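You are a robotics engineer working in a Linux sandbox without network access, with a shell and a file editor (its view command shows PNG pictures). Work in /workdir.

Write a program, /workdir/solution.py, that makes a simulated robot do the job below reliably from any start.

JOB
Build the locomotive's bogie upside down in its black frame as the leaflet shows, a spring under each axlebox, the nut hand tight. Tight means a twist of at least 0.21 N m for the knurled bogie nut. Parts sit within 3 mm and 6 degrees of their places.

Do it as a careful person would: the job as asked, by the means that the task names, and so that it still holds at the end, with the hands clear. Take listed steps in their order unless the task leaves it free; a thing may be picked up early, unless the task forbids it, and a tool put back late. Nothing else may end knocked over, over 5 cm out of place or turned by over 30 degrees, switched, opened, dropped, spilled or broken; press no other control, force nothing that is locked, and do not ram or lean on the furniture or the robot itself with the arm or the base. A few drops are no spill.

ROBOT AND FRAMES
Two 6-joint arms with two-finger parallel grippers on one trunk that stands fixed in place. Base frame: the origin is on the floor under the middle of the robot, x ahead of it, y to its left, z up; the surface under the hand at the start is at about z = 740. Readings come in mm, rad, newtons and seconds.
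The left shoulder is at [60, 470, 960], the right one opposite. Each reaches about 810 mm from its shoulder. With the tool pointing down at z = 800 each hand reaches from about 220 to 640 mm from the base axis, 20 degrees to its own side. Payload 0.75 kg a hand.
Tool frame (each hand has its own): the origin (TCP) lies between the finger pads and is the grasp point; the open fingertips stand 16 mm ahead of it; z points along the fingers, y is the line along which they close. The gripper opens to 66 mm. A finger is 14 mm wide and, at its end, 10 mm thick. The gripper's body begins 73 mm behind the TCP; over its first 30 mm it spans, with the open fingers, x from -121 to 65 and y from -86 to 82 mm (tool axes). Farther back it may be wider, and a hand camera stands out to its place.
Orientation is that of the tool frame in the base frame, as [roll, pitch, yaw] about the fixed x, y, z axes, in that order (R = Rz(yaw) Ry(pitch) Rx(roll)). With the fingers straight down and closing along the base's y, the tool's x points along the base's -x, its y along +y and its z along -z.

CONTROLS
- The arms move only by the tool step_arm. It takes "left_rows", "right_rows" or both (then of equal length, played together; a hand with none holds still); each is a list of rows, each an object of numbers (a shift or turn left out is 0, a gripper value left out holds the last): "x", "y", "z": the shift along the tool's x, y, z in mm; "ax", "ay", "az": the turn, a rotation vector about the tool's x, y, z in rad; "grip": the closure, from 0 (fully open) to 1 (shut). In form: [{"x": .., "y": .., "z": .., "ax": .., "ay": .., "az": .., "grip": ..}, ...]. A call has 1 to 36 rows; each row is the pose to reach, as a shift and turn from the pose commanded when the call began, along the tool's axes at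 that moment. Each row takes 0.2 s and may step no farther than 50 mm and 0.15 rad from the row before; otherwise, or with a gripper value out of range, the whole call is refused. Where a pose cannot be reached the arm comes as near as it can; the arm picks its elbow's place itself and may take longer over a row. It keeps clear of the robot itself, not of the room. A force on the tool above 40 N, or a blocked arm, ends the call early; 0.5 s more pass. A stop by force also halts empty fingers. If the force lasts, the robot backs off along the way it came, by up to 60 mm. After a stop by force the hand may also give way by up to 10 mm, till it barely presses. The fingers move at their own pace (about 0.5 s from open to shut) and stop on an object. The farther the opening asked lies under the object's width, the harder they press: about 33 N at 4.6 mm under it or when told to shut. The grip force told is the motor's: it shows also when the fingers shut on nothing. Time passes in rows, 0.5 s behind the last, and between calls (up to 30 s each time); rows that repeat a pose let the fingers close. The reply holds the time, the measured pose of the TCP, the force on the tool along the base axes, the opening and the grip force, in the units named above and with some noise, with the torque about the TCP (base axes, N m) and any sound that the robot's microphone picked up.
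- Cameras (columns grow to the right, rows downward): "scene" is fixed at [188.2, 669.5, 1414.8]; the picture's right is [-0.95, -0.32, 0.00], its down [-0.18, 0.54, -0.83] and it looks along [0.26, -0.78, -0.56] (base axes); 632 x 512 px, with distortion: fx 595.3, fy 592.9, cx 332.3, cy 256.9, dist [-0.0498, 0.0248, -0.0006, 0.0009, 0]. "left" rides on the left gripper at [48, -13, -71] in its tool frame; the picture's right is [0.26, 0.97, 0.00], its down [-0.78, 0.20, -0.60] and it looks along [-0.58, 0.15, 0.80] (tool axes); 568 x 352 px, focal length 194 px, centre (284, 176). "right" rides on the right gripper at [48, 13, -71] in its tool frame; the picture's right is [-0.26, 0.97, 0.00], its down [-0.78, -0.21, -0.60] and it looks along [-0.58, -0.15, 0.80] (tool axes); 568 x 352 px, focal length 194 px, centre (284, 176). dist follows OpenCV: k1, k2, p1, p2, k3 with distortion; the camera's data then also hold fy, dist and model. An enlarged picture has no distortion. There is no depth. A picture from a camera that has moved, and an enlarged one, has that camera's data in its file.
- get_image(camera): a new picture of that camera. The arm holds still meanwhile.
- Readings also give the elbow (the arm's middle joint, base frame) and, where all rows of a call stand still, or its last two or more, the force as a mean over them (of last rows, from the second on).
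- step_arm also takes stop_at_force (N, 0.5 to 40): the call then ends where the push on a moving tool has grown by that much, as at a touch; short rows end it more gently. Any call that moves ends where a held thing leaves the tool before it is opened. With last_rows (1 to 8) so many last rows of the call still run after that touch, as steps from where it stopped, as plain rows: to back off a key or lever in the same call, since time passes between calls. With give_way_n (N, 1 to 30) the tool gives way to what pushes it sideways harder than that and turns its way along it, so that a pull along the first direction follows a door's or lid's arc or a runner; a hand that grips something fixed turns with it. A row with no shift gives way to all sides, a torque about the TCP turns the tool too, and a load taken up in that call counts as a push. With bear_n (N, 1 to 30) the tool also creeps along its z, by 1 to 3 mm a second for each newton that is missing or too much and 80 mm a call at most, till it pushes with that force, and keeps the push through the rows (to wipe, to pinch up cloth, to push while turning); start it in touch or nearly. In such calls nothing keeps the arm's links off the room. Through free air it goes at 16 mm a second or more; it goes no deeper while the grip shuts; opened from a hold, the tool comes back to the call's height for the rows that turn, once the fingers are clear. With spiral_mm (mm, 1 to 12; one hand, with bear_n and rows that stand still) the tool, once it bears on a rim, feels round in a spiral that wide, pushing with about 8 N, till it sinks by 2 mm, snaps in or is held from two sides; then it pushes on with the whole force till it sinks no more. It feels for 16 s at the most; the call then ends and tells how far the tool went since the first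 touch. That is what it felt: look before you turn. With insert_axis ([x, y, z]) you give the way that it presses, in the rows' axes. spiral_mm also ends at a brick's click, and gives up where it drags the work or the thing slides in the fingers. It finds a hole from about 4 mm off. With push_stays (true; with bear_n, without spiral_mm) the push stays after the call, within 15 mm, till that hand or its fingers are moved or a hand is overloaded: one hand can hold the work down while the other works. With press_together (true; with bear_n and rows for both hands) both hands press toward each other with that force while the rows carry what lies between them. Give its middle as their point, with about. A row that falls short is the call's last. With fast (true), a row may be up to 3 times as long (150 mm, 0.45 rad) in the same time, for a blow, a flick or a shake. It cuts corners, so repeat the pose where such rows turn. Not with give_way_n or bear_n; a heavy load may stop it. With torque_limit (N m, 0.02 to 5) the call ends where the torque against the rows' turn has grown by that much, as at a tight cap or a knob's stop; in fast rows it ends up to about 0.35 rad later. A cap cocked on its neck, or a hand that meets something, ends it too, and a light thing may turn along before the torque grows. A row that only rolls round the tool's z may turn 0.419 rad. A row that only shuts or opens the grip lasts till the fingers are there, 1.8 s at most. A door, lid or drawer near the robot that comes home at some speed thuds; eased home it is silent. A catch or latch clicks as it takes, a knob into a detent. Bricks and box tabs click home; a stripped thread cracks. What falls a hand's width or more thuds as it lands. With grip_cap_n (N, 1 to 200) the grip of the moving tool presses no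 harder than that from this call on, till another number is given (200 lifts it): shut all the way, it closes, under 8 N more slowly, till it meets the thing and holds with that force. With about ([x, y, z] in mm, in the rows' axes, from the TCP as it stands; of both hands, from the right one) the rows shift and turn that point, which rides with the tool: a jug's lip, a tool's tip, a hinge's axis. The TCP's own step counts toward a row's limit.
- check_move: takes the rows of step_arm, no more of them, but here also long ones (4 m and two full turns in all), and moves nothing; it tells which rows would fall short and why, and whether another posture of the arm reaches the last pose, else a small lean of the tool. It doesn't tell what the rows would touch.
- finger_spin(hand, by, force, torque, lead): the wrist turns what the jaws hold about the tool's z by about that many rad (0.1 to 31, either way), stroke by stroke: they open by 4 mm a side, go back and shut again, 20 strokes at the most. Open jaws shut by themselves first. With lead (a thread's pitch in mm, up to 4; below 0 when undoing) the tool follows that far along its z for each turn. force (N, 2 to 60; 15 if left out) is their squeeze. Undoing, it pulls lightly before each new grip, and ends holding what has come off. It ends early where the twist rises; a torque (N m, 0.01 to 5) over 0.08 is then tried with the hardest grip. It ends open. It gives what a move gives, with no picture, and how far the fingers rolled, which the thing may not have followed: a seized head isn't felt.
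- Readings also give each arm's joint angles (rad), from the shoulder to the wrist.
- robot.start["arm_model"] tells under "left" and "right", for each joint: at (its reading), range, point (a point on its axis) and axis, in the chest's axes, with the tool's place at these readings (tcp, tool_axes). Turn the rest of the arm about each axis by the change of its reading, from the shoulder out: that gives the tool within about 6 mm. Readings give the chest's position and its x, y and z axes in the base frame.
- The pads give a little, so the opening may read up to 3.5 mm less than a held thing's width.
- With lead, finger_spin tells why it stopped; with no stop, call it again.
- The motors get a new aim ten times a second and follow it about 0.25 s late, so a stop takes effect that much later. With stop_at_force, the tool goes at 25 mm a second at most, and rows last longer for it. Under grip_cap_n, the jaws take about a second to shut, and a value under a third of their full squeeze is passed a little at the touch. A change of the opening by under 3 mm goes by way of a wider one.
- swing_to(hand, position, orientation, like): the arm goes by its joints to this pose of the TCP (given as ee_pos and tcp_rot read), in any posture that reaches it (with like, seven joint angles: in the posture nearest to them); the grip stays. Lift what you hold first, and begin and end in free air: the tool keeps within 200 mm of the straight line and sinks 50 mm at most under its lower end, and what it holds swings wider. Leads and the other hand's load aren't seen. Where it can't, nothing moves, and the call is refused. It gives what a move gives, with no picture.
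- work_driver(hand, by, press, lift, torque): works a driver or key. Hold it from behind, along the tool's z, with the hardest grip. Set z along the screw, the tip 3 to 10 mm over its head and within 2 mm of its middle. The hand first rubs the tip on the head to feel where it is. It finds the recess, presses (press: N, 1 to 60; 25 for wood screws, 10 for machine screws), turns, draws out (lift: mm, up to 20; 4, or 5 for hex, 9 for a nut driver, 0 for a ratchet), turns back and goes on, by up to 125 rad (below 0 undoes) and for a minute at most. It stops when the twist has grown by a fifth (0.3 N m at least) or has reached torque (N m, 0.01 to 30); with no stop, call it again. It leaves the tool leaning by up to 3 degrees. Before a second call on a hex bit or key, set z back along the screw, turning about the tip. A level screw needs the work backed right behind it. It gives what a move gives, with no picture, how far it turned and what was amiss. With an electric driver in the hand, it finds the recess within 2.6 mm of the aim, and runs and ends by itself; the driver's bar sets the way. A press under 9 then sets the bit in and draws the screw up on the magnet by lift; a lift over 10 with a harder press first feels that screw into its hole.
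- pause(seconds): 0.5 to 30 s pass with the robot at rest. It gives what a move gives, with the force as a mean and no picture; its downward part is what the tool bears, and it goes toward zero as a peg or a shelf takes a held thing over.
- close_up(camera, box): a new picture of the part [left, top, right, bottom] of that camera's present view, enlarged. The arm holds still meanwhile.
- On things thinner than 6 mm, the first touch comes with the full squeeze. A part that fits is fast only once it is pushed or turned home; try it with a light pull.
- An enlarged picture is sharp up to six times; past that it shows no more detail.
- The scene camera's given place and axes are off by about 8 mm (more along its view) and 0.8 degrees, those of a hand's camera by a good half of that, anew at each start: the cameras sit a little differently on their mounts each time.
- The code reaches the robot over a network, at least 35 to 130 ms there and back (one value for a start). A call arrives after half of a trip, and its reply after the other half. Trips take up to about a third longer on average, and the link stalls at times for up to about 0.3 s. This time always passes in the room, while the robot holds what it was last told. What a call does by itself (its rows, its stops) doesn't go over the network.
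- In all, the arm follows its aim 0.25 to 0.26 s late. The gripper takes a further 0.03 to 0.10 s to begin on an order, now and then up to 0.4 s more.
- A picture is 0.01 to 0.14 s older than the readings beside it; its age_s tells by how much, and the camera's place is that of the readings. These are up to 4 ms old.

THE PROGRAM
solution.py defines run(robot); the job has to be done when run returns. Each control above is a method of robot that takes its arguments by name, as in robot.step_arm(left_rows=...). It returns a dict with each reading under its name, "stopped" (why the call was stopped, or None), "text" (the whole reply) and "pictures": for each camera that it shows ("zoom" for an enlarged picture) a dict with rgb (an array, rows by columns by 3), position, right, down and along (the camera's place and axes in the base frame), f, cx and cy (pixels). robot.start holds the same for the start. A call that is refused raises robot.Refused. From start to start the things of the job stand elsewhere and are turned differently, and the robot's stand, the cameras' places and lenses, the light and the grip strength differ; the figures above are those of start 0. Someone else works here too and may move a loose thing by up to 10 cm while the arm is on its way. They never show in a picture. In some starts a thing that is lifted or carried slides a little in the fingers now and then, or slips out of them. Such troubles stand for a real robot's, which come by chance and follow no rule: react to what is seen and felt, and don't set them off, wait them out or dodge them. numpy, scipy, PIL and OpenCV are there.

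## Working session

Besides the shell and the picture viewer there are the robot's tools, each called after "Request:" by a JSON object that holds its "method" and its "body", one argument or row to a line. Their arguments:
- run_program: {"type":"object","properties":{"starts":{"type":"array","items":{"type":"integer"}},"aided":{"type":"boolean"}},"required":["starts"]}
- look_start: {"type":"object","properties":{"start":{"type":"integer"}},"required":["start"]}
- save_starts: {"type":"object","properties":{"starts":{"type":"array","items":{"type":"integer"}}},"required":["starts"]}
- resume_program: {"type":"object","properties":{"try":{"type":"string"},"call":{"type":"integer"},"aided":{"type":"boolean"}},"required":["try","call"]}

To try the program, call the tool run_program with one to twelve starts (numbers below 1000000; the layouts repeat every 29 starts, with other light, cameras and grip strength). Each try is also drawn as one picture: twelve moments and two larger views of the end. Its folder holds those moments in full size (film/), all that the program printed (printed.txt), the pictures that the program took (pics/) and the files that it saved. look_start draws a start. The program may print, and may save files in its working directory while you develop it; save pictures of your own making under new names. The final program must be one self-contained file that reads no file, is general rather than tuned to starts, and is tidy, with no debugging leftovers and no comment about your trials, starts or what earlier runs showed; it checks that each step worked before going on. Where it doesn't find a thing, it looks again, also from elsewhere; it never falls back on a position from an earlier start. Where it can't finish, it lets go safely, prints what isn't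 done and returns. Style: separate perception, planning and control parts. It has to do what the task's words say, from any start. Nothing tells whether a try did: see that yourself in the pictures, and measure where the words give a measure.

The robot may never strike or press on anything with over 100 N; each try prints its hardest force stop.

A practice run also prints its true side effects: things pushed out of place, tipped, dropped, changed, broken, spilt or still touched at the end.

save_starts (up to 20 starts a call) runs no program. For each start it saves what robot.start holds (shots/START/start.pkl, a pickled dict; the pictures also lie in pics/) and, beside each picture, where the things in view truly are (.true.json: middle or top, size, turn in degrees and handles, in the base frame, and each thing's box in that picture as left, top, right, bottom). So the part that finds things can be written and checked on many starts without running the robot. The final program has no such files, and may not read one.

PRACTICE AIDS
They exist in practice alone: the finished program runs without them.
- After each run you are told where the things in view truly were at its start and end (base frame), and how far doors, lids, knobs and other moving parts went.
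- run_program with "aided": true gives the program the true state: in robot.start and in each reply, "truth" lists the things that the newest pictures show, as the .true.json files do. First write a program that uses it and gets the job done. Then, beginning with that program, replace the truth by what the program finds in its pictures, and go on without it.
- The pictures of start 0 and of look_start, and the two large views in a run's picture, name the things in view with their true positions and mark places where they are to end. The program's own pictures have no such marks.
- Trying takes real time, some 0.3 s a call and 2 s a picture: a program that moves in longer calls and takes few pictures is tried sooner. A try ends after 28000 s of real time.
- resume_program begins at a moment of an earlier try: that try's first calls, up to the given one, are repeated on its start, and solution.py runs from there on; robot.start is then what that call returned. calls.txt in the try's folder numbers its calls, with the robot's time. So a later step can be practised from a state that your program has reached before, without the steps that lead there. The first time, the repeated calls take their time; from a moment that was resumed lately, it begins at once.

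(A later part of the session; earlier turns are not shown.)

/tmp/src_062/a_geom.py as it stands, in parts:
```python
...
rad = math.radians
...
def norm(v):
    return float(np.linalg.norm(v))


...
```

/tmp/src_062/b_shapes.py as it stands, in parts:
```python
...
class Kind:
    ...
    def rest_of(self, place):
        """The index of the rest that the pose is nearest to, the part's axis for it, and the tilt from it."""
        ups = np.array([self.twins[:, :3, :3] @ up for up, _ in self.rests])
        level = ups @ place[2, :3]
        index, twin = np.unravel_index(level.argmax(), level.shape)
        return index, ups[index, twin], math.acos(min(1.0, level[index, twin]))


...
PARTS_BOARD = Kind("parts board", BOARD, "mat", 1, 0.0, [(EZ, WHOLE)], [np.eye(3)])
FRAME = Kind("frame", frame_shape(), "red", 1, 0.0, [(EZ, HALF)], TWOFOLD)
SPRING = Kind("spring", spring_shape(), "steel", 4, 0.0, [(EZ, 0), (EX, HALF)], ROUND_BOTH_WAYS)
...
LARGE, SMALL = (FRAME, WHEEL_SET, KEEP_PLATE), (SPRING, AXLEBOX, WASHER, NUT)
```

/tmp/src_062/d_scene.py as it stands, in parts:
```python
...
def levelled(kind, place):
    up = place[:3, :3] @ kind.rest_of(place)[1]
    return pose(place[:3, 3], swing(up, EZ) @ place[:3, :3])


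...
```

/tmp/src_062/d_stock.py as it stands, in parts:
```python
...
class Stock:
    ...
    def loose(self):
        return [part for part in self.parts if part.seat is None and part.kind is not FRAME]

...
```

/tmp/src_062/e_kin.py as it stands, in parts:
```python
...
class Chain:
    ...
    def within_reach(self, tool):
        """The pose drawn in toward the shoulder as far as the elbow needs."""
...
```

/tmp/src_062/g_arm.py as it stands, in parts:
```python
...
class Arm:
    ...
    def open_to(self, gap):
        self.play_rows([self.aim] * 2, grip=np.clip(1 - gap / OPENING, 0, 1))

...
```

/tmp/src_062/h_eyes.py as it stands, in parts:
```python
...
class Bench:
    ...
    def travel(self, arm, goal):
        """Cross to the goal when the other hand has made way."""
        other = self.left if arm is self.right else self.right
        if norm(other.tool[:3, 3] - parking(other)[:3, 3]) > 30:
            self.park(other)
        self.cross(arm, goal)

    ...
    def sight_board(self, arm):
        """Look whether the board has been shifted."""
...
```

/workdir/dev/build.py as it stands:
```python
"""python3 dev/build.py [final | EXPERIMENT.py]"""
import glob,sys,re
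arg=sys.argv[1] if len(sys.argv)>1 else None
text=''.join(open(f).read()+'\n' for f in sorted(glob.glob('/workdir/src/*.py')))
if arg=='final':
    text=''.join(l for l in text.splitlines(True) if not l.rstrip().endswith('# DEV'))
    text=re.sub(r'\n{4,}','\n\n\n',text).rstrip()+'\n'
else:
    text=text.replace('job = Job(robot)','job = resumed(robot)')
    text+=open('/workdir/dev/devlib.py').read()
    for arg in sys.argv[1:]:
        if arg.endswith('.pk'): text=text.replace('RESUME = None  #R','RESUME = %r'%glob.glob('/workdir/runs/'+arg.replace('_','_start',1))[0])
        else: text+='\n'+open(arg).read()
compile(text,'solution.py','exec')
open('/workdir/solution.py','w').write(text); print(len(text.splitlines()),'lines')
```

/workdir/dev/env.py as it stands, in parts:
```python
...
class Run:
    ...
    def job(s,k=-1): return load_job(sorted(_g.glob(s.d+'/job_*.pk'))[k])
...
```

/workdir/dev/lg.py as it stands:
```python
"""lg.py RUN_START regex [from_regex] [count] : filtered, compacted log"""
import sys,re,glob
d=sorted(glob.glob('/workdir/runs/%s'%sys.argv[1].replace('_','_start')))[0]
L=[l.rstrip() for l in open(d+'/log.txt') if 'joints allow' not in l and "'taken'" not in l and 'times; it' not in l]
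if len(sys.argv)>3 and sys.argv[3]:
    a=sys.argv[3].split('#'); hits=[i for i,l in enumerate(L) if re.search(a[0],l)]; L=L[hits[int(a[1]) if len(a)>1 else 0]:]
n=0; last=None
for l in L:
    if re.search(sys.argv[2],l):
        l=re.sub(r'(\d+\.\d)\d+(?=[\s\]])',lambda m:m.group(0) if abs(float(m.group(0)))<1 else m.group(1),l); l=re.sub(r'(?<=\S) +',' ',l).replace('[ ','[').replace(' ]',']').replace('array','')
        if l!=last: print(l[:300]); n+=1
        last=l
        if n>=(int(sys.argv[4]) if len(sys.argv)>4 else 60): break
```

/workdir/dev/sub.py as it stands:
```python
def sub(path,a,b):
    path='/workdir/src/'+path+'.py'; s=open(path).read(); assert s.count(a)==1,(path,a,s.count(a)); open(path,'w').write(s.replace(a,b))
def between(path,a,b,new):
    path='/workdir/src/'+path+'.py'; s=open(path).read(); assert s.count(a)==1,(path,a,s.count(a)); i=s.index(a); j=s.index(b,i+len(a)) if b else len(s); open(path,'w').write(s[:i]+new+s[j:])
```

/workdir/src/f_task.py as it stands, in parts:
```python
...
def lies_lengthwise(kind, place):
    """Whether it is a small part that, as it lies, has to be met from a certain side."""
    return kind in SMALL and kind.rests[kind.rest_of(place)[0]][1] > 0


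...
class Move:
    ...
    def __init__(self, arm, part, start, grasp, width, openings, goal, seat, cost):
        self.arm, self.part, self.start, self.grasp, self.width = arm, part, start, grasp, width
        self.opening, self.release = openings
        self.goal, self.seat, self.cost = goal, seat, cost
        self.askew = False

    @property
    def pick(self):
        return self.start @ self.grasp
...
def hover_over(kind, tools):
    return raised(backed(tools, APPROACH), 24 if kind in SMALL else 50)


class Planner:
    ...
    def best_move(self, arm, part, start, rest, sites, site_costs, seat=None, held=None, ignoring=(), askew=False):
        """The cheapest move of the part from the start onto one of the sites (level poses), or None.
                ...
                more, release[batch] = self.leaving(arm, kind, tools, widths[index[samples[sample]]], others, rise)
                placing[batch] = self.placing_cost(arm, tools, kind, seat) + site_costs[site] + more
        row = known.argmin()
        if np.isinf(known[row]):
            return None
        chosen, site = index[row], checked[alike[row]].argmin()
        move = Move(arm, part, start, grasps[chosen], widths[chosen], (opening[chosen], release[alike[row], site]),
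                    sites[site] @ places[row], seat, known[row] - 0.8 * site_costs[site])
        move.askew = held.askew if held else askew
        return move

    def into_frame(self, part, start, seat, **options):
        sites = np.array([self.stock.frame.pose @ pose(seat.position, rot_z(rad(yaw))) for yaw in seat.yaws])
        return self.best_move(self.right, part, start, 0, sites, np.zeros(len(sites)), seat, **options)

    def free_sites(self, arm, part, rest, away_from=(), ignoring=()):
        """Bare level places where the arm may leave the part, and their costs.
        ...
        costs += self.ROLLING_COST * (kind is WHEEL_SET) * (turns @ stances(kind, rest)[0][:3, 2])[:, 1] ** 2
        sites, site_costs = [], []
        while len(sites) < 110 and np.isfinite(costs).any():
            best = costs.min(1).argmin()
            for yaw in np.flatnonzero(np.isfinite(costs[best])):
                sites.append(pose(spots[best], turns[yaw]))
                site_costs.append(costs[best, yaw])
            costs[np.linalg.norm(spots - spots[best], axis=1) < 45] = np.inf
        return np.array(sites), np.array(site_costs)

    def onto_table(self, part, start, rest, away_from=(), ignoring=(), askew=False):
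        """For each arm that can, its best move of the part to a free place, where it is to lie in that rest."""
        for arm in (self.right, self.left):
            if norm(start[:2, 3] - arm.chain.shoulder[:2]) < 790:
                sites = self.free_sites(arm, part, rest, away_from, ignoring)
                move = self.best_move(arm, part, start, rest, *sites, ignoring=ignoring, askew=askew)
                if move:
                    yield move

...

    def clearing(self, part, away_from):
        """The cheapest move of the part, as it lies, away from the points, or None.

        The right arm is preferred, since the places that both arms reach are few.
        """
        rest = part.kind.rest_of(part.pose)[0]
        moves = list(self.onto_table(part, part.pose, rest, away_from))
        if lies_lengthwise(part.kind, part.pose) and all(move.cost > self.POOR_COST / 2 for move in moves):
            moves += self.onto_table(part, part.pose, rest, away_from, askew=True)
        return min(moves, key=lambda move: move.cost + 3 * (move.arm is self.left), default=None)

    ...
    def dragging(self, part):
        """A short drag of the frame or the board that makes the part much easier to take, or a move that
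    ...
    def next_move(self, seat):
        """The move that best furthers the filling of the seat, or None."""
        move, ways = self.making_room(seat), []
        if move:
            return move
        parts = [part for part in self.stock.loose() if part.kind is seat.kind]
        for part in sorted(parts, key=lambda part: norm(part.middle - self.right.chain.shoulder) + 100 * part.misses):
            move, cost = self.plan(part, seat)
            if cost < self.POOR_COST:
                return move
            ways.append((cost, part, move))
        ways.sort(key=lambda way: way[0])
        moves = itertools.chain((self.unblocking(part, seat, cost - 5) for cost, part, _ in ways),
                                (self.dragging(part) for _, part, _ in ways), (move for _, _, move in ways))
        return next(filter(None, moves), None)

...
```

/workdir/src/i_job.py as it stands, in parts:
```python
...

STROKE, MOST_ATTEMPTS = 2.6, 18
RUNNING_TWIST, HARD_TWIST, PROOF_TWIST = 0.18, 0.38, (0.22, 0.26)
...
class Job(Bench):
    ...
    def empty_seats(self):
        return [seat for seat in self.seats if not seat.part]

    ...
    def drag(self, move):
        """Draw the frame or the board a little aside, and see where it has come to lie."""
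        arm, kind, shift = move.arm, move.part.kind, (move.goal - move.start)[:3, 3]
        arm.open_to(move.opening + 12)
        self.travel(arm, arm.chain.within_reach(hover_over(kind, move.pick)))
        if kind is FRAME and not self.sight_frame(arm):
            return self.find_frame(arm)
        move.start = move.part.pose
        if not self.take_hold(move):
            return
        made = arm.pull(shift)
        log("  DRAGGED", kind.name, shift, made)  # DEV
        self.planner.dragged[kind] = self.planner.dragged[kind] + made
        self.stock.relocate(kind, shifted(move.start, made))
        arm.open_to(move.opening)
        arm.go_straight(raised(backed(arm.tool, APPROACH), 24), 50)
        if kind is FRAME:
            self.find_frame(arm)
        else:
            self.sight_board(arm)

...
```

```bash
cd /workdir; cp -r src /tmp/src_063; grep -n "def move_board" -A22 src/d_stock.py; grep -n "def relocate" -A10 src/d_stock.py; grep -n "def refit_board" -A8 src/d_stock.py
cat > /tmp/e.py <<'E'
exec(open('dev/sub.py').read())
sub('f_task','''        self.askew = False

    @property
    def pick''','''        self.site, self.askew = None, False

    @property
    def pick''')
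sub('f_task','''        move.askew = held.askew if held else askew
''','''        move.site, move.askew = sites[site], held.askew if held else askew
''')
between('f_task','    def onto_table(','    def clearing(','''    def onto_table(self, part, start, rest, away_from=(), ignoring=(), askew=False, unlike=()):
        """For each arm that can, its best move of the part to a free place, where it is to lie in that rest
        and to head otherwise than after the moves that it is to be unlike."""
        for arm in (self.right, self.left):
            if norm(start[:2, 3] - arm.chain.shoulder[:2]) < 790:
                sites, costs = self.free_sites(arm, part, rest, away_from, ignoring)
                for other in unlike:
                    keep = np.abs(sites[:, :3, 0] @ other.site[:3, 0]) < math.cos(rad(35 * (other.arm is arm))) + 1e-6
                    sites, costs = sites[keep], costs[keep]
                move = self.best_move(arm, part, start, rest, sites, costs, ignoring=ignoring, askew=askew)
                if move:
                    yield move

    def plan(self, part, seat, start=None, stops=2, ignoring=()):
        """The first move of the cheapest way into the seat with so many stops at most, and that way's cost."""
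        start = part.pose if start is None else start
        best = self.into_frame(part, start, seat, ignoring=ignoring)
        best, cost = (best, best.cost) if best else (None, np.inf)
        lies = part.kind.rest_of(start)[0]
        ways = [(0, 0, False, self.GOOD_COST)] * (stops > 0)
        if stops > 1:
            ways += [(rest, 1, False, self.POOR_COST) for rest in {lies, 1 if lies else 0}]
            ways += [(lies, 1, True, self.POOR_COST)] * lies_lengthwise(part.kind, start)
        for rest, more_stops, askew, good_enough in ways:
            tried = []
            for _ in range(3 if rest and part.kind in SMALL else 1):
                moves = list(self.onto_table(part, start, rest, (), ignoring, askew, tried)) if cost > good_enough else []
                for move in moves:
                    if move.cost + self.STOP_COST < cost:
                        onward = self.plan(part, seat, levelled(part.kind, move.goal), more_stops, ignoring)[1]
                        if move.cost + self.STOP_COST + onward < cost:
                            best, cost = move, move.cost + self.STOP_COST + onward
                if not moves:
                    break
                tried += moves
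        return best, cost

''')
sub('f_task','''                                (self.dragging(part) for _, part, _ in ways), (move for _, _, move in ways))
''','''                                (self.dragging(part) for _, part, _ in ways), (move for _, _, move in ways),
                                (self.clearing(part, [part.middle]) for _, part, _ in ways))
''')
sub('i_job','''        arm.open_to(move.opening + 12)
        self.travel(arm, arm.chain.within_reach(hover_over(kind, move.pick)))
        if kind is FRAME and''','''        arm.open_to(move.opening + 12)
        if kind is PARTS_BOARD:
            self.sight_board(arm)
            move.start = move.part.pose = self.stock.ground.board
        self.travel(arm, arm.chain.within_reach(hover_over(kind, move.pick)))
        if kind is FRAME and''')
sub('i_job','STROKE, MOST_ATTEMPTS = 2.6, 18','STROKE, MOST_ATTEMPTS = 2.6, 27')
E
python3 /tmp/e.py; cat dev/sub.py
```

```text
56:    def move_board(self, place):
57-        change = place @ inverse(self.ground.board)
58-        for part in self.loose():
59-            if self.ground.beyond_board(part.middle) < 0:
60-                part.pose = change @ part.pose
61-        self.ground.board = place
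62-
63-    def relocate(self, kind, place):
64-        """Note a new place of the frame or the board, and of what rides on it."""
65-        (self.move_frame if kind is FRAME else self.move_board)(place)
66-
67-    def note(self, kind, fit):
68-        """Take a fit for a part if it is good and no better one stands in its place, else for a doubt."""
69-        part = Part(kind, fit)
70-        rivals = [other for other in self.parts if other.kind.shape.distance([apply(inverse(other.pose), part.middle)])[0] < 2.5]
71-        if fit.score < DOUBTFUL or any(other.kind in LARGE or other.seat or other.margin >= part.margin for other in rivals):
72-            return
73-        if part.margin < 0:
74-            self.doubts.append(part)
75-        else:
76-            self.parts = [other for other in self.parts if other not in rivals] + [part]
77-
78-    def add_large(self, view, more_views=()):
63:    def relocate(self, kind, place):
64-        """Note a new place of the frame or the board, and of what rides on it."""
65-        (self.move_frame if kind is FRAME else self.move_board)(place)
66-
67-    def note(self, kind, fit):
68-        """Take a fit for a part if it is good and no better one stands in its place, else for a doubt."""
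69-        part = Part(kind, fit)
70-        rivals = [other for other in self.parts if other.kind.shape.distance([apply(inverse(other.pose), part.middle)])[0] < 2.5]
71-        if fit.score < DOUBTFUL or any(other.kind in LARGE or other.seat or other.margin >= part.margin for other in rivals):
72-            return
73-        if part.margin < 0:
142:    def refit_board(self, view):
143-        view = view.screened(self.room().bodies).showing(greenness(view), 0.3)
144-        return fit_edges(BOARD, self.ground.board, [view], LYING_FLAT, (16, 12, 9, 6, 4, 3, 2, 2))
145-
146-    def fit_bogie(self, start, views, reaches):
147-        """The fit of the frame together with the parts that show in it."""
148-        whole = Group([(FRAME.shape, np.eye(4))] + [(part.kind.shape, part.seat.pose) for part in self.riders()])
149-        views = [view.screened([part.body for part in self.loose()], 3.0) for view in views]
150-        return fit_edges(whole, start, views, FRAME_NEARBY, reaches, flat_pose(*self.frame.middle[:2], yaw_of(self.frame.pose)))
def sub(path,a,b):
    path='/workdir/src/'+path+'.py'; s=open(path).read(); assert s.count(a)==1,(path,a,s.count(a)); open(path,'w').write(s.replace(a,b))
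def between(path,a,b,new):
    path='/workdir/src/'+path+'.py'; s=open(path).read(); assert s.count(a)==1,(path,a,s.count(a)); i=s.index(a); j=s.index(b,i+len(a)) if b else len(s); open(path,'w').write(s[:i]+new+s[j:])
```

```bash
cd /workdir; cat > /tmp/e.py <<'E'
exec(open('dev/sub.py').read())
sub('f_task','''< math.cos(rad(35 * (other.arm is arm))) + 1e-6
''','''< math.cos(rad(25))
''')
sub('f_task','''        return np.array(sites), np.array(site_costs)''','''        return np.reshape(sites, (-1, 4, 4)), np.array(site_costs)''')
E
python3 /tmp/e.py
cat > /tmp/a.py <<'E'
exec(open('/workdir/dev/t_plan.py').read().split("if __name__")[0])
R=Run('063_74'); j=R.job(-1); S=j.stock; P=j.planner
sp=[p for p in S.loose() if p.kind is SPRING][0]
f=[f for f in R.fits if f[1]=='spring'][-1]; sp.pose=f[2]
seat=j.empty_seats()[0]
m,c=P.plan(sp,seat); print(c,m.cost,m.askew,m.goal.round(2))
E
time python3 /tmp/a.py
(python3 dev/t_plan.py 0 1 2 3 4 5 6 7 8 9 10 11 12 13 14 > /tmp/p1.txt 2>&1 &) ; python3 dev/t_plan.py 15 16 17 18 19 20 21 22 23 24 25 26 27 28 > /tmp/p2.txt 2>&1; sleep 20; cut -c1-330 /tmp/p1.txt /tmp/p2.txt
```

```text
8.092905402144456 0.3803315616496488 False [[  -0.      0.5     0.87  576.  ]
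 [  -0.     -0.87    0.5  -432.  ]
 [   1.      0.      0.    745.85]
 [   0.      0.      0.      1.  ]]
0 14s 20 moves Lsp(281,35)>(384,16) c4.6 l29/40 w11; Lsp(282,68)>(368,16) c4.7 l30/39 w11; Rax(586,26)>(400,-192)S c9.1 l44/34 w22; Rwh(494,66) c3.4 l46/14 w13;
1 13s 20 moves 
2 28s 21 moves Rsp(416,-16)>(400,-96) c3.8 l29/50 w11; Lwh(548,171)>(416,160) c2.2 l26/22 w13; Lax(644,156)>(400,-96)S c4.8 l30/30 w37; Rwh(416,48) c4.0 l33/33 w13; Rwh(549,66) c6.5 l49/22 w13;
3 29s 17 moves Rwh(501,117)>(560,-240) c7.7 l45/0 w11; Lsp(584,84)>(384,-16) c3.6 l29/30 w11; Rwh(560,-240)>(544,-512) c0.7 l16/7 w13;
4 9s 20 moves Rsp(477,-141)>(480,-176) c4.0 l29/50 w11;
5 6s 15 moves 
6 4s 15 moves Rwh(498,61) c3.4 l46/14 w13;
7 22s 22 moves Lsp(594,165)>(416,-16) c4.3 l7/7 w11; Lwh(504,146)>(416,160) c1.8 l15/0 w13; Lax(608,59)>(400,-96)S c5.0 l37/37 w33;
8 10s 19 moves Lsp(376,239)>(400,-16) c3.9 l29/49 w11; Rwh(548,62) c6.1 l48/22 w13;
9 8s 18 moves Lax(375,85)>(432,0) c4.1 l45/34 w30; Lax(557,86)>(432,0) c3.2 l15/14 w30; Rwh(596,19) c8.5 l52/22 w11; Lwh(630,211)>(464,-16) c4.7 l27/26 w13; Rke(578,-96) c4.1 l29/29 w44;
10 13s 20 moves 
11 10s 19 moves Rsp(346,-110)>(400,-96) c5.7 l37/32 w11; Rwh(549,63) c6.1 l49/22 w13;
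12 32s 22 moves Rsp(584,-110)>(512,-384) c7.0 l22/47 w11; Rax(594,15)>(512,-400)S c9.6 l44/34 w29; Rnu(497,-152)>(512,-400) c0.4 l0/0 w27; Rwh(502,63) c3.4 l47/14 w13; Rnu(512,-400)>(512,-400) c4.8 l26/47 w27;
15 21s 22 moves Lax(384,80)>(384,-16) c3.6 l45/34 w30; Lwh(600,62)>(464,-16) c5.3 l36/22 w13; Rwh(464,-16) c3.6 l22/7 w11; Lwh(640,192)>(464,-16) c5.4 l36/21 w13; Rke(578,-52)>(624,-464) c4.6 l22/22 w12;
16 11s 22 moves Rsp(536,-138)>(400,-96) c5.0 l22/47 w11; Lwh(586,77)>(384,-16) c5.3 l22/7 w11; Lwh(619,252)>(384,-16) c3.3 l22/36 w13;
17 19s 23 moves Lsp(322,193)>(384,-16) c3.7 l37/42 w11; Rwh(496,120)>(544,-288) c7.5 l45/0 w11; Rax(432,-240)>(432,-240) c3.8 l22/47 w30;
18 9s 20 moves Lwh(497,81)>(400,-16) c4.1 l15/14 w11;
19 16s 20 moves Rwh(497,58)>(480,-400) c3.4 l46/14 w13; Lax(384,16)>(384,16) c3.4 l37/42 w30;
20 11s 19 moves Lax(639,172)>(416,0)S c6.1 l22/22 w37; Rwh(543,59) c5.0 l48/22 w13;
21 8s 19 moves Rsp(359,-154)>(464,-208) c3.3 l29/50 w11; Rsp(507,-151)>(464,-208) c3.9 l52/27 w11; Rwh(498,64) c3.4 l46/14 w13;
22 13s 19 moves Lwh(615,155)>(448,0) c4.4 l27/26 w13; Rwh(448,0) c3.5 l21/33 w13; Lpa(545,4)>(531,-20) c1.3 l0/0 w7; Rwh(618,-18) c7.2 l52/7 w11;
23 21s 22 moves Lsp(347,34)>(384,-80) c6.8 l29/40 w11; Lwh(585,213)>(464,112) c2.2 l30/16 w13; Lax(374,249)>(416,0) c3.4 l37/42 w30;
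24 10s 20 moves Rax(399,-200)>(608,-448) c5.0 l37/42 w30; Rax(329,-43)>(400,-144) c6.1 l22/47 w30; Rwh(547,20) c3.7 l46/15 w13;
25 13s 21 moves Rsp(403,-195)>(368,-224) c4.9 l45/34 w11; Rsp(511,-197)>(496,-272) c4.2 l52/27 w11; Lax(599,154)>(384,-16) c3.6 l22/22 w22;
26 11s 20 moves Rwh(506,64) c3.6 l46/14 w13;
27 20s 21 moves Lwh(593,69)>(464,-48) c5.1 l36/36 w13; Lax(653,144)>(448,0)S c8.7 l37/37 w29; Rwh(595,-35) c3.9 l47/14 w13;
28 7s 19 moves Rwh(547,57) c5.1 l48/22 w13;
real	0m2.469s
user	0m3.689s
sys	0m0.383s
```

```bash
cd /workdir; for s in 68 69 70 71 73 75 76 77; do echo "== $s"; python3 dev/lg.py 063_$s 'TROUBLE|DRAGGED|BARRED|LOST|LEVELLED|PRESSED|UNSEATED|LEAVE|FINISHED|STOP [^TF]' | cut -c1-150; done
```

```text
== 68
  BARRED 6.32
LOST spring [328.9 95.3 747.]
  BARRED 16.13
  BARRED 17.24
  BARRED 3.8
  BARRED 3.18
  BARRED 27.25
  BARRED 25.2
      rows 814 right 21 STOP [525.4 -347.5 822.6] 26.4
      rows 822 right 36 STOP [525.6 -347.5 823.1] 26.7
      rows 828 right 21 STOP [525.7 -348.0 822.5] 26.6
FINISHED t 1299.7 cpu 145.4
== 69
  BARRED 6.09
  BARRED 7.04
      rows 731 right 21 STOP [499.3 -284.2 821.6] 26.4
      rows 736 right 36 STOP [499.1 -284.4 821.2] 26.5
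      rows 742 right 21 STOP [499.5 -284.5 821.5] 26.4
FINISHED t 1207.5 cpu 129.8
== 70
  BARRED 4.44
      rows 573 left 17 STOP [651.3 327.3 900.5] 12.8
      rows 820 right 21 STOP [431.3 -239.8 823.1] 26.4
      rows 832 right 21 STOP [432.1 -240.6 823.0] 26.4
FINISHED t 1348.9 cpu 148.3
== 71
LOST axlebox [472.1 48.7 761.0]
      rows 392 left 26 STOP [417.2 -38.2 847.4] 0.0
TROUBLE the axlebox has left the fingers
LOST axlebox [417.4 -41.5 838.0]
      rows 451 right 17 STOP [531.2 -254.4 859.0] 0.1
TROUBLE the axlebox has left the fingers
LOST axlebox [530.5 -255.1 851.2]
      rows 885 right 21 STOP [558.4 -376.2 825.6] 26.4
      rows 891 right 36 STOP [559.6 -380.2 824.9] 26.3
      rows 903 right 21 STOP [559.1 -377.1 829.9] 26.7
FINISHED t 1478.9 cpu 155.4
== 73
LOST spring [479.4 119.0 756.9]
  BARRED 42.14
      rows 849 right 21 STOP [518.9 -232.4 823.8] 26.6
      rows 862 right 21 STOP [519.7 -231.7 822.6] 26.4
FINISHED t 1421.9 cpu 141.4
== 75
      rows 725 right 31 STOP [385.2 -23.9 816.0] 0.2
TROUBLE the axlebox has left the fingers
LOST axlebox [385.5 -15.2 803.6]
      rows 838 right 22 STOP [468.0 -21.0 868.3] 12.2
      rows 1057 right 21 STOP [356.9 -392.9 823.4] 26.7
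      rows 1062 right 36 STOP [356.8 -393.2 823.4] 26.6
      rows 1072 right 21 STOP [357.2 -393.5 823.2] 26.6
FINISHED t 1703.7 cpu 246.0
== 76
      rows 783 right 21 STOP [537.9 -326.0 823.3] 26.5
      rows 790 right 36 STOP [538.7 -326.7 822.1] 26.5
      rows 795 right 21 STOP [538.1 -326.6 822.6] 26.6
FINISHED t 1282.2 cpu 141.7
== 77
LOST spring [332.6 236.4 747.]
      rows 509 right 23 STOP [487.1 -330.4 885.0] 0.1
TROUBLE the wheel set has left the fingers
LOST wheel set [487.2 -330.4 879.3]
  LEVELLED [0.37 -1.3 5.5] [5.3 0.35 -0.19] [13.6, 9.4, -11.5]
      rows 747 right 21 STOP [345.6 14.3 862.0] 0.0
TROUBLE the nut has left the fingers
LOST nut [345.5 14.2 850.6]
      rows 859 right 21 STOP [392.6 -203.6 824.8] 26.6
      rows 864 right 36 STOP [392.5 -203.5 825.1] 26.4
      rows 869 right 21 STOP [392.4 -203.5 825.2] 26.3
FINISHED t 1384.8 cpu 152.6
```

```bash
cd /workdir; sleep 30; tail -2 /tmp/p1.txt | cut -c1-500; python3 dev/build.py
```

```text
12 32s 22 moves Rsp(584,-110)>(512,-384) c7.0 l22/47 w11; Rax(594,15)>(512,-400)S c9.6 l44/34 w29; Rnu(497,-152)>(512,-400) c0.4 l0/0 w27; Rwh(502,63) c3.4 l47/14 w13; Rnu(512,-400)>(512,-400) c4.8 l26/47 w27;
13 12s 20 moves Rsp(515,92)>(560,-208) c3.7 l45/35 w11; Lwh(661,240)>(496,-16) c5.5 l34/26 w13; Lwh(644,68)>(496,-16) c8.5 l41/33 w13; Rke(622,-48)>(560,-192) c6.8 l30/29 w12;
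3499 lines
```

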